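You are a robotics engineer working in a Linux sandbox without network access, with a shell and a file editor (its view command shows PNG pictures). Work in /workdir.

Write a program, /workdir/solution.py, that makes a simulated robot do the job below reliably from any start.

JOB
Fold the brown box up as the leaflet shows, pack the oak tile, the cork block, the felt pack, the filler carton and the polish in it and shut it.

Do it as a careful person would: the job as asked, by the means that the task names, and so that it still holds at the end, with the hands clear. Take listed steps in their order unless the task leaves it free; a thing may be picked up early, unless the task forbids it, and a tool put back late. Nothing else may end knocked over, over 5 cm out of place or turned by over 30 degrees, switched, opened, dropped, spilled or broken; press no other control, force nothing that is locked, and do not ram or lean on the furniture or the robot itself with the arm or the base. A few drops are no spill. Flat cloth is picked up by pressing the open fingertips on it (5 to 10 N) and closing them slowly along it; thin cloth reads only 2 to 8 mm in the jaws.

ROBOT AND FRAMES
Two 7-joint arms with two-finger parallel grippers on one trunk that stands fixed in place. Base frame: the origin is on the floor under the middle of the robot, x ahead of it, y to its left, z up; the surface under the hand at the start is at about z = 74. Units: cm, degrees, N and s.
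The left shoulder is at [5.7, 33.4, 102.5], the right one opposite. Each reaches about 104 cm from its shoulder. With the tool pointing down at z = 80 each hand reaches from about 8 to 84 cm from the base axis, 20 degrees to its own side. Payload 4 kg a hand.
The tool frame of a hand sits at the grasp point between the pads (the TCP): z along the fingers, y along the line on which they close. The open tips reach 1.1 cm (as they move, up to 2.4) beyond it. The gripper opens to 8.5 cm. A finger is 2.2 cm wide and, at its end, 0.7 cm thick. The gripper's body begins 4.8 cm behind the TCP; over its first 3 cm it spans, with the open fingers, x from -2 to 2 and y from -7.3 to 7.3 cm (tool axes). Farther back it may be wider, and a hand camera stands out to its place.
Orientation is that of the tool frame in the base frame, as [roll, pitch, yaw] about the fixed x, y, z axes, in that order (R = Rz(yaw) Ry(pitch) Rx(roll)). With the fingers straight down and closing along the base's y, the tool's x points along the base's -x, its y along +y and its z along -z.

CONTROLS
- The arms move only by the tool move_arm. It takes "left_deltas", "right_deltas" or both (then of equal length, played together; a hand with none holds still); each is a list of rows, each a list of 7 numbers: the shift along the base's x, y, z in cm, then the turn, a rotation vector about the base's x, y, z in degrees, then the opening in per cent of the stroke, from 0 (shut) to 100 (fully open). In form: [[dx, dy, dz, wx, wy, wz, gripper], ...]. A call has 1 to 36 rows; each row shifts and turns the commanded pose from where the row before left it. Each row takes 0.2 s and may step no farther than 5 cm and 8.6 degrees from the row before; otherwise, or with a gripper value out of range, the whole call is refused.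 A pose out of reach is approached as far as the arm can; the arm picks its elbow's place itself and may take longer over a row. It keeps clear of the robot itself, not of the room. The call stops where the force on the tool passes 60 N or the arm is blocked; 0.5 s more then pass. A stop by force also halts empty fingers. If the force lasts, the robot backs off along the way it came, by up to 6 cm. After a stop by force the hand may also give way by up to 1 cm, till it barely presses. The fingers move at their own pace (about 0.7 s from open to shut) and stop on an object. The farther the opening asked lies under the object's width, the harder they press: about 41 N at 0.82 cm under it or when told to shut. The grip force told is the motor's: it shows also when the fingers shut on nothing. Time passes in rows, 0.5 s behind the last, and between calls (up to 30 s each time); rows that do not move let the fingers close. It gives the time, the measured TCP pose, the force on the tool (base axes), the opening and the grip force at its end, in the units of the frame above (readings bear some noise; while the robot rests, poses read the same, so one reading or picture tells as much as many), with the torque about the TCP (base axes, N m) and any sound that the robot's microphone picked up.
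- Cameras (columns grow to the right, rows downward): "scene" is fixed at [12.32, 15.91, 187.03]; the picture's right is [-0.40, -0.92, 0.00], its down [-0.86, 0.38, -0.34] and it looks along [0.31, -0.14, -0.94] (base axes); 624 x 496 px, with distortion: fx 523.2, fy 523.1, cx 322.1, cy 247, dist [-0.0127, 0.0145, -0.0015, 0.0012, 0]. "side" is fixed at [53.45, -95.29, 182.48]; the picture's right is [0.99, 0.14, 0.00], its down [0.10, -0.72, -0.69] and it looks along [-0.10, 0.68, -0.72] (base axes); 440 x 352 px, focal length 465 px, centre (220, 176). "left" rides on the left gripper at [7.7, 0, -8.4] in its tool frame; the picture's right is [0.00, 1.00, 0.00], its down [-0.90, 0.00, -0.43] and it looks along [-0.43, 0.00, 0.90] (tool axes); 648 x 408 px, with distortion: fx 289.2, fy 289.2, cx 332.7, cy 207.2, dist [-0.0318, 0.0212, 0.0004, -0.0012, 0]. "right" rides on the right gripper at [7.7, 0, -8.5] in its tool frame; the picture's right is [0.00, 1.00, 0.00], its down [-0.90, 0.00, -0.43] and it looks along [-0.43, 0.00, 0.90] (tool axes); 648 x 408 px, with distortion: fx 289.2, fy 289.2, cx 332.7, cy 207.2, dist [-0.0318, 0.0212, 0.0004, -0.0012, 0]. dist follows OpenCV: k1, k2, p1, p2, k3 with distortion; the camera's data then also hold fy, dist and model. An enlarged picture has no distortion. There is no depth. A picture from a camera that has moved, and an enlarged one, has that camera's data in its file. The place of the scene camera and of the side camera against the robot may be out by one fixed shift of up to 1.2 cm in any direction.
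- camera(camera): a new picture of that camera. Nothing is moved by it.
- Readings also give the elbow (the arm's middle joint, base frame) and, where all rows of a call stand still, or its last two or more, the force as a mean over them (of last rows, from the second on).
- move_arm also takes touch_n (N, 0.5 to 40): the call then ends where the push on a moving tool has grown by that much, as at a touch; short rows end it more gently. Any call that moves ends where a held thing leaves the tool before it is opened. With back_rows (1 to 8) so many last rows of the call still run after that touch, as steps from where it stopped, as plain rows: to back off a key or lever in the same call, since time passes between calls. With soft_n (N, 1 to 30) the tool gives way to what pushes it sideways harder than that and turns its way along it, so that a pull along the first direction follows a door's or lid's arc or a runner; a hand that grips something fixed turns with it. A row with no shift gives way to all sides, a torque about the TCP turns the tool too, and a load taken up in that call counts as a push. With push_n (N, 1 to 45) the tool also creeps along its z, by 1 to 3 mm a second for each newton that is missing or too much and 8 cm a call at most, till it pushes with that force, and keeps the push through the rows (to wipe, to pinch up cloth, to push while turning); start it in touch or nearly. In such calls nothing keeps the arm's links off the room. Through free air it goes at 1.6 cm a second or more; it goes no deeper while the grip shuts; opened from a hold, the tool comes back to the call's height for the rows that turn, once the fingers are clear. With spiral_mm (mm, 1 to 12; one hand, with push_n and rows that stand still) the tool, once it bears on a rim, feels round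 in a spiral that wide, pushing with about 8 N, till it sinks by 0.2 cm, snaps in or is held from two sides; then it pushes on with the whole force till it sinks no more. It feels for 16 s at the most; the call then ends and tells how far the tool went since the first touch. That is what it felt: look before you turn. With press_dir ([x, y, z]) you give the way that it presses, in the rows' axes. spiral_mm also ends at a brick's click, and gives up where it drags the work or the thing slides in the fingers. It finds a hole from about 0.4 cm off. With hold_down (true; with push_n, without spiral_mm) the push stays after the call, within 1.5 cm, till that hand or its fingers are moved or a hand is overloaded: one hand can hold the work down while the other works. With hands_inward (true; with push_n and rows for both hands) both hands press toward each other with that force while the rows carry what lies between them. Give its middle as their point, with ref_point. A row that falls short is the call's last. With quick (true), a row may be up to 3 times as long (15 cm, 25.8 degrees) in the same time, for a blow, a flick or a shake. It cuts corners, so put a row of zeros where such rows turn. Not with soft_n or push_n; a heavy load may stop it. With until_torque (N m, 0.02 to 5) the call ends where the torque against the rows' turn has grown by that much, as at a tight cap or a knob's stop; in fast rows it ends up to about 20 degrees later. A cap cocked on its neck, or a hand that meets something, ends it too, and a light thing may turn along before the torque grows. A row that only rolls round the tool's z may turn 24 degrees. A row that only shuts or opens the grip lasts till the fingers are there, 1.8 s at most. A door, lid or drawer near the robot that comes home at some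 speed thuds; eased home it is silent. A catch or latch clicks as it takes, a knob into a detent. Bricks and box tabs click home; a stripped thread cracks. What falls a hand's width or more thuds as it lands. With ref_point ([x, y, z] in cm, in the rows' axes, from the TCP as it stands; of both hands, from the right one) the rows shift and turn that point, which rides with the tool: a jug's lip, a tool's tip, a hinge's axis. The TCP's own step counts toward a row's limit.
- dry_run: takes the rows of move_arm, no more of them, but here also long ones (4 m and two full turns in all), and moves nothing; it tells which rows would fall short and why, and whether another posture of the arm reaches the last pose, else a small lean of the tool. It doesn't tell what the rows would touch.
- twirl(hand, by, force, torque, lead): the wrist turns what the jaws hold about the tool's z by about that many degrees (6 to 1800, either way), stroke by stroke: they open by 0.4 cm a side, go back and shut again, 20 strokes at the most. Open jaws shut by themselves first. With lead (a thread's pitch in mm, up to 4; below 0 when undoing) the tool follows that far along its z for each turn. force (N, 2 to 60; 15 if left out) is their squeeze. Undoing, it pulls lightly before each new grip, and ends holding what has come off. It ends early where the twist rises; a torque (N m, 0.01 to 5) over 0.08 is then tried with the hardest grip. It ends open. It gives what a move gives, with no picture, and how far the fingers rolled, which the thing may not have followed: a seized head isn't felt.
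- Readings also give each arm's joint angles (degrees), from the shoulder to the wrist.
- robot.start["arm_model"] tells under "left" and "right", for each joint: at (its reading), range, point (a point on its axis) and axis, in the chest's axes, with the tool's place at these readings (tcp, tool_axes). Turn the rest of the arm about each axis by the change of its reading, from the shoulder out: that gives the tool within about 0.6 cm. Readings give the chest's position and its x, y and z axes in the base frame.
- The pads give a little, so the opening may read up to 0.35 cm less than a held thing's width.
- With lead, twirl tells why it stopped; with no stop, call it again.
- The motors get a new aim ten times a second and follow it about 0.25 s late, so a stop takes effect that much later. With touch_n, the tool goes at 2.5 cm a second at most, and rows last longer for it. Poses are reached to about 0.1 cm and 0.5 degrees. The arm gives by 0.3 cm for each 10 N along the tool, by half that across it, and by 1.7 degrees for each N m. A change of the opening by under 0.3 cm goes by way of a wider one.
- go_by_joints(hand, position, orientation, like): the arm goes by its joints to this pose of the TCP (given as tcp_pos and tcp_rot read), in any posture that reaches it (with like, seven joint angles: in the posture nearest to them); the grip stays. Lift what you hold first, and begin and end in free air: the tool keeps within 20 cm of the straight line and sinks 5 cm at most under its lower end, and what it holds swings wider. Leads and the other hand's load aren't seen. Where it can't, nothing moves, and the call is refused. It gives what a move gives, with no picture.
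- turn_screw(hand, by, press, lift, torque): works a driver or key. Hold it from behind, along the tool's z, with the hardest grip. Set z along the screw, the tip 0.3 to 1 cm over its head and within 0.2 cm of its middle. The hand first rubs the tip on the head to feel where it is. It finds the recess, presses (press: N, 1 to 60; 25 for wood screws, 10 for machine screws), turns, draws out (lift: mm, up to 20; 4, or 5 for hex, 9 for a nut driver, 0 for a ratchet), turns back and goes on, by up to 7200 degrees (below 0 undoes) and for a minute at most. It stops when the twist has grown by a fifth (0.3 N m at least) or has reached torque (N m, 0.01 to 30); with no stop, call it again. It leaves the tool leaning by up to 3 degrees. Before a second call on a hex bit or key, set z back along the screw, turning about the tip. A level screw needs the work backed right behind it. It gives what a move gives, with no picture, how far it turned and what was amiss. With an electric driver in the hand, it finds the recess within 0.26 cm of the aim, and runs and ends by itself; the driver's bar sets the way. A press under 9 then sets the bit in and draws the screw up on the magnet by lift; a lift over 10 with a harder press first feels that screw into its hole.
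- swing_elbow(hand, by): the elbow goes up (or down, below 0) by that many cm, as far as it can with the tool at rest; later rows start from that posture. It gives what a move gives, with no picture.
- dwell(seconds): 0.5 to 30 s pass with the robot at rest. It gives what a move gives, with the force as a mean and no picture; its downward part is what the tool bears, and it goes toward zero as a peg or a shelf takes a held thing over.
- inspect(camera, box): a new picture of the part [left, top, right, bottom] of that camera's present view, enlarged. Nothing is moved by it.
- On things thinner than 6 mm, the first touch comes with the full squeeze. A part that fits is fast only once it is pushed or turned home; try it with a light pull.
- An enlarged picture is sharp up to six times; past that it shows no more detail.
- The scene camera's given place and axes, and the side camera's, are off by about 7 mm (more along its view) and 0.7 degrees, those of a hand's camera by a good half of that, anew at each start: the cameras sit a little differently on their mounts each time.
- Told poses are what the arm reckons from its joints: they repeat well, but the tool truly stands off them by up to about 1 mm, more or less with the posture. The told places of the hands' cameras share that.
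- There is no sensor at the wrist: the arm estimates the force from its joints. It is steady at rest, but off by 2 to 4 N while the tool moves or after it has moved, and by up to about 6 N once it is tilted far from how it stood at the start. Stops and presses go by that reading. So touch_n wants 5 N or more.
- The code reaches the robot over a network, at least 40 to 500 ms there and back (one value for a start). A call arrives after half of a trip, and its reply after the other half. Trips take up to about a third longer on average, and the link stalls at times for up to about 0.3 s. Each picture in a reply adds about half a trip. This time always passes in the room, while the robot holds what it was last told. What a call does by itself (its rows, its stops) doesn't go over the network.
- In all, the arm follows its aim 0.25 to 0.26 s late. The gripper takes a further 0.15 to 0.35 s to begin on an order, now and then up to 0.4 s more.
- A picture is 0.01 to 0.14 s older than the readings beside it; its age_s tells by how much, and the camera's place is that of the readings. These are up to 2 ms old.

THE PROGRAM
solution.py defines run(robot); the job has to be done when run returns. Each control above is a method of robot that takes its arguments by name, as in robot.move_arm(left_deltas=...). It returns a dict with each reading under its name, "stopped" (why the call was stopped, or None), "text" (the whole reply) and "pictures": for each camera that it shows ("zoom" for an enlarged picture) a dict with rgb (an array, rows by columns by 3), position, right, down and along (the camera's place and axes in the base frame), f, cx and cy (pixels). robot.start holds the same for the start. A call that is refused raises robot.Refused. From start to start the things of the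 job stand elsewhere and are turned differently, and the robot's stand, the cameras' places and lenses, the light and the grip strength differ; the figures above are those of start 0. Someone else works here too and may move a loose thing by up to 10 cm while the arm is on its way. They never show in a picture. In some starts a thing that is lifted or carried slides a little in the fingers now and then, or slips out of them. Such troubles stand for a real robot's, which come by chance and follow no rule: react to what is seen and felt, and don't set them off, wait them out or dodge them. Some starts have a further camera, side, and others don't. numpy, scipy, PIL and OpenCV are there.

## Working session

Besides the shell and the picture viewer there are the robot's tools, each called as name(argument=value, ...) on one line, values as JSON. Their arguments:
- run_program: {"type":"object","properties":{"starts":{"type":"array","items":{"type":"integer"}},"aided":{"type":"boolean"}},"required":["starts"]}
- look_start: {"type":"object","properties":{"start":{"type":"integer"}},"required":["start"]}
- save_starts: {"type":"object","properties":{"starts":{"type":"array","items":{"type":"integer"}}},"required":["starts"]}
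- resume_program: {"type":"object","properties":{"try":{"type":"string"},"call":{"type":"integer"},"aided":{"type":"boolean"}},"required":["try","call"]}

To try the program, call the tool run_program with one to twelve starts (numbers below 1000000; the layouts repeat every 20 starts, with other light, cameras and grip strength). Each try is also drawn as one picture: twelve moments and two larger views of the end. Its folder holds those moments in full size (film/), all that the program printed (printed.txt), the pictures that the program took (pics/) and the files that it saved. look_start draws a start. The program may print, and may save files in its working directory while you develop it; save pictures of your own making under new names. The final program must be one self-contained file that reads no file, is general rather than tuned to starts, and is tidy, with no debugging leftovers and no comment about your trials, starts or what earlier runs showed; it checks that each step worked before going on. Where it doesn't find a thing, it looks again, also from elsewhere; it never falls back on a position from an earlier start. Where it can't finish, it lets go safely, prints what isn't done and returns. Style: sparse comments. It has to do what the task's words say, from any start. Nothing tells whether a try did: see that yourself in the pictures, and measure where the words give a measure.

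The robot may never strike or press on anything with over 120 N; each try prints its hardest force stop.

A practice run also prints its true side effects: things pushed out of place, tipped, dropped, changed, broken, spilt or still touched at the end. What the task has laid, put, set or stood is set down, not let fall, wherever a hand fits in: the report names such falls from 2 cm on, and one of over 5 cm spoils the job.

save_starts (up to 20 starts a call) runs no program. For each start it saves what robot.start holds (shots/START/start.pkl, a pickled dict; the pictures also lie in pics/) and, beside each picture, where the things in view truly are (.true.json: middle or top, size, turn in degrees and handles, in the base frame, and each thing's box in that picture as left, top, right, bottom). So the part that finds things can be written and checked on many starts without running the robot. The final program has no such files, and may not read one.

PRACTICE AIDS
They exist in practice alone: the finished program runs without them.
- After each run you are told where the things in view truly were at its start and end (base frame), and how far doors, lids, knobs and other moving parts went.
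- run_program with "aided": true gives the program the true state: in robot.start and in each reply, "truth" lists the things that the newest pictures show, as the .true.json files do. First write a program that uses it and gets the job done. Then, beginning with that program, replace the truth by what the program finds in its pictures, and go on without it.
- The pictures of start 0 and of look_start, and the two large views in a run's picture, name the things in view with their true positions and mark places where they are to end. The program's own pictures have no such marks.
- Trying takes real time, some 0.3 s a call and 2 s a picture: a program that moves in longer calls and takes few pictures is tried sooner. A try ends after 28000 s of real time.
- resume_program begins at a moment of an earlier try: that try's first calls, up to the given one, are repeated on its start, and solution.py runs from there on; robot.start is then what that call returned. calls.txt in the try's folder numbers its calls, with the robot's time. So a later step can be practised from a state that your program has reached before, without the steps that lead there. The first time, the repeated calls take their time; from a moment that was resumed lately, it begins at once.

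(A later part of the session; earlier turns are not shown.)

```bash
cd /workdir && cat job.py
```

```text
def posed(points, A, opening=0):
    return [(np.array(point, float), A, opening) for point in points]


def holds(hand, u, v):
    """Ways for a shut hand to press the card on the table."""
    leans = grid([-24, -16, -8, 0, 8], OUTWARD[hand] * np.array([0, 8, 16, 24, 30]))
    return [Option(0.015 * lean @ lean, posed([(u, v, CRUISE), (u, v, CARD)], attitude(cam, lean)))
            for cam in (0, 90, 180, 270) for lean in leans]


def on_lid(u, *links, face=CARD / 2):
    """A place on the outer face of the back wall or of the lid; each link is a bend and a length."""
    point, total = np.array([u, WALL_V, CARD / 2]), 0.0
    for bend, length in links:
        total += bend
        ray = cos(total) * V + sin(total) * UP
        point = point + length * ray
    return point + face * np.cross(ray, U)


class Job(Bench):
    def press_point(self, holder, push):
        spot, A, _ = holder.poses[1]
        return spot - sole(A) * UP + self.give(holder.hand) @ push, A

    def hold_down(self, holder, push, first=None, second=None):
        """Puts the holding hand down in two moves, which the other hand may share."""
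        spot, A = self.press_point(holder, np.zeros(3))
        self.move({holder.hand: [(spot + 0.8 * UP, A)], **(first or {})})
        self.move({holder.hand: [self.press_point(holder, -2 * UP), self.press_point(holder, push)], **(second or {})}, step=0.8)

    def slide(self, holder, shift):
        """Draws what is under the holding hand along the table."""
        self.hold_down(holder, -10 * UP)
        self.move({holder.hand: [self.aimed(holder.hand) + shift]}, step=0.8)
        self.rise()
        self.look()

    def make_room(self, plan, out):
        """Takes the hands to an edge of the card, sliding the card away from whatever lies too close to that edge."""
        work, holder = self.take_places(plan)
        if work.room < 0.1:
            self.slide(holder, -2.5 * out)
            work, holder = self.take_places(plan)
        return work, holder

    def press_on(self, hand, goal, way, most):
        """Makes up for the arm's give until the tips are level with the goal along that way."""
        for _ in range(4):
            short = (goal - self.tip(hand)) @ way
            if short < 0.07 or -self.force(hand) @ way > most:
                break
            self.move({hand: [self.aimed(hand) + min(1.2 * short, 0.6) * way]})

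    def check_bends(self, expected, slack):
        self.rise()
        self.look(expected)
        for name, bend in expected.items():
            if self.bends[name] < bend - slack:
                raise Trouble(f'the {name} is bent by only {self.bends[name]:.0f} degrees')

    def lift_edge(self, work, holder, out, width, angle, push, heave):
        """Presses the finger tips against a flat panel's edge and takes it up by friction."""
        hand, hinge, A = work.hand, work.detail, work.poses[0][1]
        lead = at_height(leading_point(A, -out), sole(A))
        edge = hinge + width * out - lead
        self.hold_down(holder, 0.45 * push * out - 40 * UP, {hand: [(edge + 0.7 * out + 0.8 * UP, A)]}, {hand: [edge + 0.7 * out - 0.15 * UP]})
        C = self.give(hand)
        self.move({hand: [edge - 0.1 * UP - 0.2 * out, edge - 0.1 * out - C @ (push * out)]}, step=0.7, rest=1)
        arc = []
        for a in np.degrees(np.append([0.1, 0.3], np.arange(0.6, np.radians(angle) * width + 0.25, 0.5)) / width):
            ray, normal = cos(a) * out + sin(a) * UP, cos(a) * UP - sin(a) * out
            arc.append(hinge + (width - 0.1) * ray - lead + C @ (heave * min(1, a / 6) * normal - push * ray))
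        self.move({hand: arc}, rest=1)

    def fold_panel(self, name, width, places, hold_spot, angle, seconds):
        """Lifts a flat panel at one of the places along it, and bends it so far that it stays up when it has sprung back."""
        _, out, crease, _ = PANELS[name]
        along = np.abs(np.cross(UP, out))
        options = []
        for place, flip, inward, aside in grid(places, [0, 180], range(0, 21, 4), range(-21, 22, 7)):
            hinge = crease * out + place * along
            points = [hinge + reach * out + z * UP for reach, z in ((width + 1.8, 7), (width + 1.8, 0), (1, 3.5), (-2, 1))]
            options.append(Option(0.3 * abs(place - np.mean(places)) + 0.6 * inward + 0.03 * inward ** 2 + 0.02 * aside ** 2,
                                  posed(points, attitude(bearing(out) + flip, aside * along - inward * out)), hinge))
        work, holder = self.make_room(lambda: self.plan(
            dict.fromkeys(HANDS, options), lambda hand, hinge: holds(hand, *hold_spot(hinge @ along + 2 * OUTWARD[hand]))), out)
        hand, hinge, A = work.hand, work.detail, work.poses[0][1]
        if self.bends[name] < 20:
            self.lift_edge(work, holder, out, width, 48, 15, 5)
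        else:
            self.hold_down(holder, 7 * out - 40 * UP)
        C = self.give(hand)
        shank = -unit((A[:, 2] @ out) * out + A[2, 2] * UP)

        def carrying(bend, push=0.0, heave=0.0):
            """The tips' place while the panel lies on the side of the fingers."""
            ray, normal = cos(bend) * out + sin(bend) * UP, cos(bend) * UP - sin(bend) * out
            edge = hinge + CARD / 2 * (UP - normal) + width * ray
            return edge - 1.1 * (shank if shank @ normal > 0 else ray) - leading_point(A, -out) + C @ (heave * normal - push * ray)
        low = at_height(carrying(16) + 0.5 * out, 0.2 - sole(A))
        way = [(self.tip(hand), A), carrying(45) + 0.9 * out + UP, low + 1.5 * UP + 0.3 * out, low]
        way += [carrying(a, np.interp(a, [45, 90], [6, 0]), np.interp(a, [20, 35, 130], [1, 5, 7])) for a in np.linspace(21, angle, 10)]
        self.move({hand: way}, step=1.8)
        until = self.last['time_s'] + seconds
        self.press_on(hand, carrying(angle), cos(angle) * UP - sin(angle) * out, 32)
        self.wait_until(until)
        self.move({hand: [carrying(a) for a in np.linspace(angle, 0.5 * angle, 5)[1:]] + [carrying(0.5 * angle) + out]})

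    def fold_side(self, side):
        name = SIDES[side] + ' side'
        self.fold_panel(name, WALL, (-7, -3.5, 0, 3.5, 7), lambda v: (-5 * side, np.clip(v, -8, 8)), 154, 7)
        self.check_bends({name: 90}, 15)

    def fold_wing(self, side):
        name = SIDES[side] + ' wing'
        self.fold_panel(name, WING, (22.5, 27, 31.5), lambda v: (-4.5 * side, np.clip(v, 19, 31)), 156, 7)
        self.check_bends({name: 94}, 14)

    def fold_flap(self):
        self.fold_panel('flap', FLAP, (-6, -3, 0, 3, 6), lambda u: (0.5 * u, 18), 100, 0)
        self.check_bends({'flap': 51}, 20)

    def fold_ear(self, side, end):
        """Sweeps an ear round its crease, into the box."""
        def sweep(A):
            start = np.array([side * (15.8 + 4 * max(0, side * A[0, 2])), end * 12.4, 2.3])
            way = [at_height(start, 6), start]
            for a in np.linspace(-8, 162, 11):
                ray, normal = cos(a) * end * V - sin(a) * side * U, -sin(a) * end * V - cos(a) * side * U
                # The rising finger keeps the ear's lower edge off the card beneath.
                hinge = np.array([side * (SIDE_U + CARD), end * EAR_V, np.interp(a, [5, 70, 100, 160], [1.8, 3.3, 3.3, 2.7])])
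                stout = max((PAD @ A.T @ normal).max(), 1.4 * abs(A[:, 1] @ normal)) + abs(A[:, 2] @ normal)
                way.append(hinge + 4.3 * ray - (stout + CARD / 2) * normal + A[:, 2])
            return posed(way + [way[-1] + 3.2 * ray], A)
        hand = 'left' if end > 0 else 'right'
        options = [Option(0.01 * (inward ** 2 + aside ** 2) + 2 * excess(inward, 0.5 * aside), sweep(attitude(cam, [-side * inward, end * aside])))
                   for cam, inward, aside in grid(range(0, 360, 90), range(0, 29, 4), [8, 16, 24, 32])]
        work, holder = self.take_places(lambda: self.plan({hand: options}, lambda hand, _: holds(hand, 0, -6 * end)))
        self.hold_down(holder, -28 * UP, {hand: work.poses[:2]})
        self.move({hand: work.poses[2:-1]}, rest=14)
        self.move({hand: work.poses[-1:]})
        self.check_bends({f'{SIDES[side]} {"back" if end > 0 else "front"} ear': 90}, 28)

    def raise_front(self):
        """Raises the front wall and bends the inner wall over the ears."""
        options = [Option(0.6 * abs(u) + 0.02 * aside ** 2,
                          posed([(u, -23, CRUISE), (u, -22.9, 0), (u, -12, 9), (u, -8, 5)], attitude(cam, [aside, 0])), np.array([u, -WALL_V, 0]))
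                   for u, cam, aside in grid([0, -2.9, 2.9, -5.65, 5.65, -8.5, 8.5], [90, 270], [-15, -8, 0, 8])]
        work, holder = self.make_room(lambda: self.plan({'right': options}, lambda hand, hinge: holds(hand, 0.55 * hinge[0], 6)), -V)
        hand, hinge, A = work.hand, work.detail, work.poses[0][1]
        width = INNER_EDGE - WALL_V + CARD * (4 < abs(hinge[0]) < 7.3)
        if self.bends['front wall'] < 15:
            self.lift_edge(work, holder, -V, width, 33, 11, 2.5)
            self.wait_until(self.last['time_s'] + 2.5)
        else:
            self.hold_down(holder, -5 * V - 40 * UP)

        def pushing(wall, curl, reach=4.2):
            top = hinge + CARD / 2 * UP + WALL * (sin(wall) * UP - cos(wall) * V)
            ray = sin(wall + curl) * UP - cos(wall + curl) * V
            touch = top + (5.3 * ray - 1.2 * UP if wall + curl < 90 else reach * ray) - CARD / 2 * np.cross(ray, U)
            return touch - leading_point(A, V if wall + curl <= 180 else -V)
        low = hinge - [leading_point(A, V)[0], width + 1.7, sole(A) - 0.05]
        self.move({hand: [(self.tip(hand), A), self.tip(hand) - 1.5 * V + UP, low + 4 * UP, low + 0.5 * UP, low]})
        stages = (8, 22), (20, 36), (35, 40), (52, 42), (68, 46), (78, 58), (83, 75), (86, 93, 5.6), (88, 107, 3.6), (88, 125, 3.6)
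        self.move({hand: [low + V] + [pushing(*stage) for stage in stages]}, step=0.9, rest=15)
        self.rise([hand], 12)
        self.check_bends({'front wall': 51, 'wall top': 60}, 26)

    def lock_front(self):
        """Comes down astride the front wall, pinches the inner wall against it and presses the tabs home."""
        def inner_pad(A, v, z, opening):
            return np.array([0, v - opening / 2, z - sole(A) - shortening(opening)]), A, opening
        options = [Option(0.02 * aside ** 2, [inner_pad(attitude(cam, [aside, 0]), v, z, 5.8) for v, z in ((-16, 12), (-7.2, 3))])
                   for cam, aside in grid([0, 180], [-15, -8, 0])]
        work, holder = self.take_places(lambda: self.plan({'right': options}, lambda hand, _: holds(hand, 0, 6)))
        hand, A = work.hand, work.poses[0][1]
        pad, clicks = partial(inner_pad, A), self.clicks
        self.hold_down(holder, -5 * V - 40 * UP)
        self.move({hand: [pad(v, z, 5.8) for v, z in ((-16, 7.8), (-12.7, 7.8), (-9.9, 7.9), (-8.2, 6.8), (-7.2, 5.2), (-7.2, 3))]}, step=1.2)
        self.move({hand: [pad(-7.4, 2, 4)] * 3 + [pad(-8.2, 1, 2.8)] * 3}, step=0.8)
        for pull in (0.0, 0.5, 1.0, 1.5):
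            self.move({hand: [pad(-10.3 - pull, 1.1 + 0.5 * pull, 0)]}, rest=3)
            thickness = self.reading(hand, 'width')
            if thickness < 1.25:
                break
        self.move({hand: [pad(-8.8, 1, 3)]}, rest=3)
        top = np.array([0, -10.2, WALL + CARD - sole(A)])
        self.move({hand: [pad(-8.8, 7, 3), (top + 1.5 * UP, A, 0)]}, rest=2)
        for push in (25, 35, 45):
            self.move({hand: [top, top - self.give(hand) @ (push * UP)]}, step=0.8, rest=8)
            if self.clicks >= clicks + 2:
                break
        self.bends['inner wall'] = self.bends['wall top'] = 90
        self.check_bends({'front wall': 90}, 10)

    def raise_back(self):
        """Pinches the flap and draws the lid up taut, so that the back wall's crease takes the bend."""
        def pinching(u, A, angle, opening=0):
            lid = min(0.35 * angle, 13.0)
            A = turn(0.19 * angle * U) @ A
            return on_lid(u, (angle - lid, WALL), (lid, LID), face=0) - 1.4 * A[:, 2], A, opening
        options = []
        for u, cam, aside in grid([0, -5], [0, 180], range(-30, 1, 6)):
            A = attitude(cam, [aside, 0])
            poses = [pinching(u, A, *stage) for stage in ((0, 7), (60, 0), (105, 0))]
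            options.append(Option(0.01 * aside ** 2 + 0.1 * abs(u), posed([at_height(poses[0][0], 7)], A, 7) + poses, u))
        work, holder = self.take_places(lambda: self.plan({'left': options}, lambda hand, u: holds(hand, 0.5 * u, 0)))
        hand, pose = work.hand, partial(pinching, work.detail, work.poses[0][1])
        self.hold_down(holder, -32 * UP, {hand: [pose(0, 7)]})
        self.move({hand: [pose(0, opening) for opening in (5.1, 3.4, 1.7, 0)]}, rest=4)
        if not self.grips(hand):
            raise Trouble('the flap is not between the fingers')
        C = self.give(hand)
        way = [(p + C @ (4 * unit((p - WALL_V * V) * [0, 1, 1])), A) for p, A, _ in map(pose, np.linspace(0, 105, 11))]
        self.move({hand: way}, step=2.0, rest=25)
        self.move({hand: [pose(angle) for angle in (92, 80, 68)]})
        p, A, _ = pose(66)
        self.move({hand: [(p, A, 6)] * 4 + [p - 5 * A[:, 2]]})
        self.bends.update({'flap': 34, 'lid': -2})
        self.check_bends({'back wall': 30}, 15)

    def grasps(self, hand, name, shift=0.0):
        """Ways to take a thing across its width and to set it into its place, leaning about the line between the pads."""
        pose, size, level = self.things[name]
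        centre, yaw = at_height(self.to_box(pose), level) + shift, pose[2] - self.pose[2]
        *slot, slot_yaw = SLOTS[name]
        width, options = size[1], []
        for cam, lean, flip, room in grid(yaw + np.arange(0, 360, 30 if name == ROUND else 90 if size[0] == width else 180),
                                          range(-36, 37, 9), [0, 180], [2.2, 1.2]):
            A, B = (attitude(way, lean * heading(way)) for way in (cam, slot_yaw + flip))
            above = (0.3 - sole(A)) * UP
            take, put = (point + above + shortening(width) * T[:, 2] for point, T in ((centre, A), (np.append(slot, CARD), B)))
            options.append(Option(0.03 * lean ** 2 + 12 * (2.2 - room) + excess(0, OUTWARD[hand] * centre[1]), posed([take + 6 * UP, take], A, width + room)
                                  + posed([put + 7 * UP, put], B, width + 0.7)))
        return options

    def free_up(self, name):
        """Slides a thing that cannot be taken where it lies to where it can."""
        pose, size, level = self.things[name]
        obstacles = self.obstacles(but=name)
        tree, top = cKDTree(obstacles), placed(top_rim(name, size) + level * UP, pose)

        def cost(shift):
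            way = [top + s * self.axes @ shift for s in (0.5, 1)]
            ground = max(view.read(view.likeness['table'] + view.likeness['card'] + view.likeness[name], way[1] - size[2] * UP).mean()
                         for view in self.views)
            return (np.linalg.norm(shift) + 200 * excess(1, tree.query(way)[0].min()) + 300 * excess(0.8, ground)
                    + min(self.rank(hand, self.grasps(hand, name, shift), obstacles)[0].cost for hand in HANDS))
        shift = min((length * heading(way) for length, way in grid([3, 6, 11], range(0, 360, 45))), key=cost)
        spot = at_height(self.to_box(pose), level + size[2])
        options = [Option(0.01 * lean @ lean, posed([spot + 4 * UP, spot, spot + shift], attitude(cam, lean)))
                   for cam in range(0, 360, 90) for lean in grid(range(-36, 13, 12), range(-24, 25, 12))]
        choices = self.plan(dict.fromkeys(HANDS, options), lambda hand, _: self.lookouts(hand), obstacles)
        self.go_to(choices)
        if not self.look():
            self.slide(choices[0], shift)

    def pack(self, name):
        if name not in self.things:
            self.go_to(self.plan({'left': self.lookouts('left')}, lambda hand, _: self.lookouts(hand)))
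            raise Trouble('it is not to be seen')

        def plan():
            return self.plan({hand: self.grasps(hand, name) for hand in HANDS}, lambda hand, _: self.lookouts(hand), self.obstacles(but=name))
        work = plan()[0]
        if work.cost > 75 or work.room < 0.1:
            self.free_up(name)
        self.take_places(plan)
        work, helper = plan()
        hand, (over, take, above, put) = work.hand, work.poses
        if np.linalg.norm(over[0] - self.aimed(hand)) > 2.5 or np.linalg.norm(rotvec(over[1] @ self.att(hand).T)) > 20:
            self.go_to((work, helper))
        size = self.things[name].size
        grip = size[1] - 0.7
        self.move({hand: [over, take[0] + 2.5 * UP, take]}, step=2.0)
        self.move({hand: [(take[0], None, grip)]}, rest=3)
        if not self.grips(hand):
            self.move({hand: [take]}, rest=3)
            raise Trouble('it is not between the fingers')
        del self.things[name]
        self.reach({hand: Goal(*above[:2], grip, work.swivel), helper.hand: Goal(*helper.poses[0], helper.swivel)})
        if not self.grips(hand):
            raise Trouble('it has slipped from the fingers')
        self.move({hand: [put[0] + 1.2 * UP]}, step=2.0)
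        self.move({hand: [put[0] - 0.3 * UP]}, step=0.3, touch_n=7)
        self.move({hand: [(self.tip(hand), None, put[2])]}, rest=3)
        self.move({hand: [self.aimed(hand) - 3 * put[1][:, 2]]})
        self.rise()
        self.things[name] = Thing(np.append(self.to_base(put[0])[:2], self.pose[2] + SLOTS[name][2]), size, CARD)
        self.look()
        if name not in self.in_sight or np.abs(self.to_box(self.things[name].pose)[:2] - SLOTS[name][:2]).max() > 1.2:
            raise Trouble('it is not in its place')

    def shut_lid(self):
        """Swings the lid over, pushes its flap in behind the front wall and presses the lid home."""
        low = np.clip(self.bends['back wall'] + 0.8 * self.bends['lid'] - 15, 8, 30)

        def sweep(u, A):
            way = [on_lid(u, (wall, WALL), (0, LID)) + 2.8 * A[:, 2] for wall in np.linspace(low, 48, 4)]
            stages = (54, 6, 17.5), (72, 4, 16), (84, 6, 9), (92, 12, 7.5), (92, 25, 6.2), (92, 40, 5.2), (93, 55, 5.2)
            way += [on_lid(u, (wall, WALL), (lid, s)) for wall, lid, s in stages]
            return np.maximum(np.array([way[0] + 4 * V] + way) - leading_point(A, -V), [-np.inf, -np.inf, 1.5])

        def tucks(hand, u):
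            return [Option(0.02 * aside ** 2, posed([(u / 2, -10.9, CRUISE), (u / 2, -10.9, WALL - 0.53)], attitude(270, [aside, -33]))
                           + posed([(u / 2, -17.5, 5.8)], attitude(270, [aside, 0]))) for aside in (0, -6, -12)]
        options = []
        for u, aside in grid([0, -3, -6], range(-24, 1, 6)):
            A = attitude(90, [aside, 35])
            options.append(Option(0.03 * aside ** 2 + abs(u), posed([*sweep(u, A), (u, -3, 6)], A), u))
        work, helper = self.take_places(lambda: self.plan({'left': options}, tucks))
        u, A, (before, B, _) = work.detail, work.poses[0][1], helper.poses[2]

        def pressing(lid, s, push):
            return on_lid(u, (92, WALL), (lid, s)) - leading_point(A, V) - self.give('left') @ (push * UP)
        self.hold_down(helper, -20 * UP)
        self.move({'left': work.poses[:-1]}, step=2.0)
        p = self.tip('right')
        self.move({'right': [p, p + UP, before + 1.2 * UP, (before, B)]})
        self.move({'left': [pressing(lid, 3, 9) for lid in (62, 72)]}, step=0.5)
        C, D = self.give('left'), self.give('right')
        backstop, top = self.aimed('left'), np.array([before[0], -10.2, WALL + CARD - sole(B)])
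        self.move({'right': [top + 0.6 * UP - 4.6 * V]})
        for share in (0.33, 0.66, 1):
            self.move({'left': [backstop - C @ (share * 7 * V)], 'right': [top + 0.6 * UP - (1 - share) * 4.6 * V + D @ (share * 7 * V)]}, step=0.6)
        self.move({'right': [top + D @ (4 * V - 22 * UP)]}, step=0.6)
        p = self.tip('left')
        self.move({'left': [p, p + 2 * UP, pressing(56, 14, 0)]})
        for lid in (68, 72, 76, 80, 82):
            self.move({'left': [pressing(lid, 14, 6)]}, step=0.8)
        p = self.tip('right')
        self.move({'right': [p, p + 0.5 * UP - 0.6 * V, p + UP - 3 * V]}, step=1.0)
        self.move({'left': [pressing(87.5, 14.3, 4)]}, step=0.8, rest=30)
        self.rise()
        self.wait_until(self.last['time_s'] + 3)
        self.bends.update({'back wall': 90, 'flap': 90})
        self.check_bends({'lid': 90}, 5)

    def steps(self):
        return {'fold the near side up': partial(self.fold_side, -1),
                'fold the far side up': partial(self.fold_side, 1),
                'fold the far front ear in': partial(self.fold_ear, 1, -1),
                'fold the near front ear in': partial(self.fold_ear, -1, -1),
                'fold the far back ear in': partial(self.fold_ear, 1, 1),
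                'fold the near back ear in': partial(self.fold_ear, -1, 1),
                'raise the front wall': self.raise_front,
                'lock the front wall': self.lock_front,
                'fold the near wing up': partial(self.fold_wing, -1),
                'fold the far wing up': partial(self.fold_wing, 1),
                'fold the flap up': self.fold_flap,
                'raise the back wall': self.raise_back,
                **{'pack the ' + name: partial(self.pack, name) for name in SIZES},
                'shut the lid': self.shut_lid}

    def attempt(self, title, step):
        for tries in range(4):
            try:
                if tries:
                    self.look()
                step()
                return True
            except Trouble as trouble:
                print(f'Could not {title}: {trouble}')
                self.let_go()
        return False


def run(robot):
    job = Job(robot)
    steps = {'find the box': job.survey, **job.steps()}
    for title, step in list(steps.items()):
        if not job.attempt(title, step):
            print('Not done: ' + ', '.join(steps))
            return
        del steps[title]
    print('The box is folded, packed and shut.')
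```

```bash
cd /workdir && cat dev.py mk.py
```

```text
# ---- development harness ----
import pickle, base64, traceback, time, sys
def fmt(x):
    if isinstance(x, np.ndarray) and x.shape == (3, 3):
        w = rotvec_between(UP, -x[:, 2]); return f"A({bearing((turn(-w) @ x)[:, 0]):.0f};{w[1]:.0f},{-w[0]:.0f})"
    if isinstance(x, np.ndarray): return str(np.round(x, 1).tolist()).replace(' ', '').replace('.0,', ',').replace('.0]', ']')
    if isinstance(x, (tuple, list)): return '(' + ' '.join(map(fmt, x)) + ')'
    if isinstance(x, float): return f'{x:.1f}'
    return str(x)
def panel(n):
    n = n[10:].replace('left', 'near').replace('right', 'far').replace('lid wing', 'wing').replace('lid flap', 'flap').replace('side wall', 'side')
    return n
def abbr(n): return {'far wing': 'Fw', 'near wing': 'Nw', 'flap': 'flap', 'lid': 'lid'}.get(n) or ''.join(w[0] for w in n.replace('near', 'N').replace('far', 'F').split())
LINES = []
def log(s, loud=False):
    LINES.append(s)
    if loud or LOUD: print(s)
LOUD = False
class Spy:
    def __init__(self, robot):
        self.robot, self.start, self.Refused = robot, robot.start, robot.Refused
        self.n = CALL0; self.truth = {x['name']: x for x in robot.start.get('truth', [])}; self.g = None; self.shown = {}
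    def __getattr__(self, name):
        f = getattr(self.robot, name)
        def call(**kw):
            self.n += 1
            r = f(**kw)
            self.truth.update({x['name']: x for x in r.get('truth', [])})
            for k, v in r.items():
                if 'out of reach' in k: log(f'SHORT #{self.n} {k[:5]} {v} {r[k.split()[0].split("_")[0] + "_joint angles"]}', True)
                if k == 'heard': log(f'SOUND #{self.n} {v}')
            if r.get('stopped'): log(f'STOP #{self.n} ' + r['stopped'][:150])
            return r
        return call
def true_pose(g):
    b = g.robot.truth['brown box']; return np.array(b['centre'][:2] + [b['yaw']])
def true_thing(g, n):
    b = g.robot.truth[n]; return np.array(b['centre'][:2] + [b['yaw'] + 90 * (n == 'oak tile')])
def say(g, tag, hands):
    s = f" #{g.robot.n} t{g.last['time_s']:.0f} {tag} "
    for h in hands:
        s += f"{h[0]}:{fmt(g.tip(h))} F{fmt(np.round(g.force(h)))} " + (f"w{g.last[h + '_width']:.2f}/{g.last[h + '_gripper_force']:.0f} " if g.last[h + '_width'] > .1 else '')
    for n, x in g.robot.truth.items():
        if n == 'brown box':
            v = np.append(g.to_box(x['centre'])[:2], [x['yaw'] - g.pose[2], x['tilt']])
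            if np.abs(v - g.robot.shown.get(n, 9)).max() > .15: s += f"box{fmt(v)} "; g.robot.shown[n] = v
        if 'now' in x and n.startswith('brown') and abs(x['now'] - g.robot.shown.get(n, 0)) > 1.5:
            s += f"{abbr(panel(n))}={x['now']:.0f} "; g.robot.shown[n] = x['now']
    log(s)
def patch(cls, name):
    def deco(f):
        old = getattr(cls, name); setattr(cls, name, lambda self, *a, **k: f(self, partial(old, self), *a, **k))
    return deco
SLOW = []
@patch(Rig, 'move')
def _(g, old, ways, step=3.0, rest=0, **o):
    tag = sys._getframe(2).f_code.co_name; n = max(map(len, ways.values()))
    try:
        if (tag, n) not in SLOW: return old(ways, step, rest, **o)
        for i in range(n):
            old({h: [w[min(i, len(w) - 1)]] for h, w in ways.items()}, step, rest if i == n - 1 else 0, **o); say(g, f' s{i}', ways)
    finally: say(g, tag, ways)
@patch(Rig, 'set_elbow')
def _(g, old, hand, swivel):
    if abs(g.swivel(hand) - swivel) > 12: log(f' elbow {hand} {g.swivel(hand):.0f}->{swivel} q{fmt(g.reading(hand, "joint angles").round())}')
    old(hand, swivel)
@patch(Bench, 'plan')
def _(g, old, *a):
    r = old(*a)
    log(' plan ' + ' + '.join(f'{c.hand[0]} c{c.cost:.0f} {fmt(c.poses[0][0])}{fmt(c.poses[0][1])} sw{c.swivel}' for c in r) + f' gap{gap(r[0].spheres, r[1].spheres):.1f}')
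    return r
def seen(g, tag):
    T = g.robot.truth; s = f' {tag} #{g.robot.n} '
    if 'brown box' in T:
        s += 'err' + fmt(g.pose - true_pose(g)); now = {panel(n): x['now'] for n, x in T.items() if 'now' in x}
        s += ''.join(f' {abbr(n)}={b:.0f}/{now[n]:.0f}' for n, b in g.bends.items() if n in now and abs(b - now[n]) > 3)
        for n, t in g.things.items():
            if n in T:
                e = t.pose - true_thing(g, n); e[2] = wrap(e[2], 90 if n == 'felt pack' else 180) * (n != ROUND)
                if np.abs(e / [.45, .45, 4]).max() > 1: s += f' {n[:3]}{fmt(e)}'
    else: s += fmt(g.pose) + ''.join(f' {abbr(n)}={b:.0f}' for n, b in g.bends.items() if b) + ''.join(f' {n[:3]}{fmt(g.to_box(t.pose)[:2])}' for n, t in g.things.items())
    log(s + ''.join(f' no-{n[:3]}' for n in SIZES if n not in g.in_sight))
@patch(Bench, 'look')
def _(g, old, *a, **k):
    r = old(*a, **k); seen(g, 'MOVED' if r else 'look'); return r
SAVED = {}
def state(g): return pickle.dumps({k: ({n: tuple(t) for n, t in v.items()} if k == 'things' else v) for k, v in g.__dict__.items() if k not in ('robot', 'last', 'arm', 'views')})
def run(robot):
    spy = Spy(robot); g = Job(spy)
    if STATE:
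        g.__dict__.update(pickle.loads(base64.b64decode(STATE))); g.things = {n: Thing(*t) for n, t in g.things.items()}
    steps = list({'find the box': g.survey, **g.steps()}.items())
    try:
        for k, (title, step) in list(enumerate(steps))[FIRST:LAST + 1]:
            SAVED[k] = (spy.n, state(g)); log(f'== {k} {title} #{spy.n} t{g.last.get("time_s", 0):.0f}')
            if not g.attempt(title, step): log('FAILED ' + title, True); break
            if k == 0: seen(g, 'survey'); log(' offsets ' + ' '.join(c + fmt(o) for c, o in g.offsets.items()))
        else:
            SAVED[k + 1] = (spy.n, state(g)); log(f'DONE #{spy.n} t{g.last["time_s"]:.0f} cpu{time.process_time():.0f}', True)
    finally:
        pickle.dump(SAVED, open('saved.pkl', 'wb')); open('log.txt', 'w').write('\n'.join(LINES) + '\n')
@patch(Bench, 'let_go')
def _(g, old):
    log(f'TROUBLE #{g.robot.n} {sys.exc_info()[1]}'); old()
# usage: mk.py final | mk.py LAST [run-prefix FIRST]   (extra.py is appended if present)
import sys,glob,pickle,base64,os
src=''.join(open(f).read() for f in ('geo.py','vis.py','rig.py','plan.py','job.py'))
if sys.argv[1]!='final':
    state,n,first='',0,0
    if len(sys.argv)>2:
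        run=sorted(glob.glob(f'runs/{sys.argv[2]}*'))[-1]; first=int(sys.argv[3])
        n,s=pickle.load(open(glob.glob(run+'/**/saved.pkl',recursive=True)[0],'rb'))[first]
        state=base64.b64encode(s).decode(); print('resume',run,n)
    src+=f'\nSTATE={state!r}\nCALL0={n}\nFIRST={first}\nLAST={sys.argv[1]}\n'+open('dev.py').read()+(open('extra.py').read() if os.path.exists('extra.py') else '')
compile(src,'solution.py','exec'); open('solution.py','w').write(src)
```

```bash
cd /workdir && ls runs/035_start6 && grep -n "STEP\|step\|Could\|look" runs/035_start6/log.txt | tail -40; cat runs/035_start6/printed.txt
```

```text
calls.txt
film
film.png
log.txt
pics
printed.txt
saved.pkl
solution.py
25: look #31 err[0,0.1,-0.4] Ns=81/94 Nfe=0/-42 Nbe=0/-42
36: look #46 err[-0,-0,0.5] Ns=83/94 Nfe=0/-42 Nbe=0/-42 Ffe=0/-41 Fbe=0/-76
40: look #51 err[-0,-0,0.5] Ns=83/94 Nfe=0/-42 Nbe=0/-42 Ffe=0/-41 Fbe=0/-42
46: look #60 err[-0,0,0.5] Ns=83/94 Nfe=0/-42 Nbe=0/-42 Fs=91/88 Ffe=87/93 Fbe=0/-41
51: look #66 err[-0,0,0.5] Nfe=0/-42 Nbe=0/-42 Ffe=88/93 Fbe=0/-41 no-fel
57: look #75 err[-0,0.1,0.1] Nbe=0/-42 Ffe=88/93 Fbe=0/-41 no-fil
62: look #81 err[-0,0,0.1] Nbe=0/-42 Ffe=88/93 Fbe=0/-41 no-fil
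68: look #90 err[0,-0,0.1] Nbe=0/-42 Ffe=89/93 no-fil
72: look #95 err[0.1,-0,0.1] Nbe=0/-42 Ffe=89/93
78: look #104 err[0,0,0] Ffe=89/93
83: look #110 err[-0,0,0] Ffe=89/93
92: look #124 err[-0,0.1,0] wt=61/55 iw=0/5
97: look #130 err[-0,0.1,0] wt=60/55 iw=0/5
109: look #144 err[0,0,-0.1] wt=89/95 iw=90/84
114: look #151 err[-0,0,-0.1] wt=89/95 iw=90/84 Ns=94/90 no-fel
122: look #163 err[-0,0.1,0.2] wt=89/95 iw=90/84 Ns=94/90 no-fel
126: look #168 err[0,0.1,0.2] wt=89/95 iw=90/84 Ns=94/90 no-fel no-fil
134: look #180 err[0,0,0.3] wt=89/95 iw=90/84 Ns=94/90 no-fel no-fil
139: look #186 err[-0,0,0.2] wt=88/95 iw=90/84 Ns=95/90 no-fil
147: look #197 err[-0,0.2,0.2] wt=88/95 iw=90/84 Ns=95/90 no-fil
152: look #203 err[-0,0.1,0.3] wt=88/95 iw=90/84
160: look #215 err[0,0.1,0.2] wt=87/95 iw=90/85 flap=33/37
165: look #220 err[-0,-0.1,0.2] wt=87/95 iw=90/85
178: look #235 err[-0,-0.2,0.2] wt=86/95 iw=90/85 Nfe=86/90
184: look #241 err[-0,-0.1,0.2] wt=86/95 iw=90/85 Nfe=86/90 Ffe=86/90
197: look #255 err[-0,-0.1,0.2] wt=85/95 iw=90/85 lid=2/-2 Nfe=86/90 Ffe=85/90
203: look #262 err[-0,-0,0.2] wt=84/95 iw=91/85 Nfe=85/90 Ffe=84/90 cor[0.1,0.5,0.5]
216: look #276 err[0,-0,0.3] wt=84/95 iw=91/85 Nfe=85/90 Ffe=83/90
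221: look #281 err[-0,0,0.2] wt=83/95 iw=91/85 Nfe=84/90 Ffe=83/90 cor[0,-0.5,-0.5]
234: look #295 err[0.1,0,0.2] wt=82/95 iw=91/85 lid=1/-2 Nfe=84/90 Ffe=83/90
239: look #300 err[-0,-0,0.2] wt=82/95 iw=91/85 Nfe=84/90 Ffe=83/90
251: look #314 err[-0,-0,0.2] wt=81/95 iw=91/85 Nfe=84/90 Ffe=82/90
257: look #322 err[-0,0,0.2] wt=80/95 iw=91/85 Nfe=84/90 Ffe=83/90 cor[0.1,0.7,-0.2]
277: look #346 err[-0,-0.1,-0.1] wt=80/94 iw=91/85 flap=90/18 Nfe=84/90 Nbe=95/89 Ffe=84/90 Fbe=93/89 oak[-0.1,-0.8,0.2] fel[-0.1,-0.8,-0.1] fil[-0.1,-0.7,-0.5] pol[-0.1,-0.7,-0] no-oak no-cor no-fel no-fil no-pol
281: look #352 err[-0.1,-0.1,-0] wt=80/94 iw=91/85 flap=91/21 Nfe=85/90 Nbe=95/89 Ffe=84/90 Fbe=93/89 oak[-0.1,-0.8,0.2] fel[-0.1,-0.8,-0.1] fil[-0.1,-0.7,-0.5] pol[-0.1,-0.7,-0] no-oak no-cor no-fel no-fil no-pol
284: look #357 err[-0.1,-0.1,-0.2] wt=80/94 iw=91/85 flap=91/21 Nfe=85/90 Nbe=95/89 Nw=97/93 Ffe=84/90 Fbe=92/89 oak[-0.1,-0.8,0.2] fil[-0.1,-0.7,-0.5] no-oak no-fil
304: look #381 err[-0,-0,-0.2] wt=80/94 iw=91/85 flap=90/18 Nfe=85/90 Nbe=95/89 Nw=97/93 Ffe=84/90 oak[-0.2,-1.4,0.2] cor[-0.1,-0.6,-0.5] fel[-0,-0.8,0.9] fil[-0.2,-1.3,-0.5] pol[0,-0.8,-0] no-oak no-cor no-fel no-fil no-pol
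308: look #387 err[-0,-0,-0.2] wt=80/94 iw=91/85 flap=89/21 Nfe=85/90 Nbe=95/89 Nw=96/93 Ffe=85/90 oak[-0.2,-1.4,0.2] cor[-0.1,-0.6,-0.5] fel[-0,-0.8,0.9] fil[-0.2,-1.3,-0.5] no-oak no-cor no-fel no-fil
311: look #392 err[-0,0,-0.3] wt=79/94 iw=91/85 flap=89/21 Nfe=85/90 Nbe=95/89 Nw=98/93 Ffe=84/90 oak[-0.2,-1.4,0.2] fil[-0.2,-1.3,-0.5] no-oak no-fil
331: look #416 err[0,-0.1,-0] wt=79/94 iw=92/85 Nfe=85/90 Nbe=95/90 Nw=98/93 Ffe=85/90 Fw=97/94 oak[-0.3,-1.5,0.2] fil[-0.3,-1.4,-1.5] no-oak no-cor no-fel no-fil no-pol
Could not shut the lid: the lid is bent by only 81 degrees
Could not shut the lid: the lid is bent by only 81 degrees
DONE #416 t709 cpu110
```

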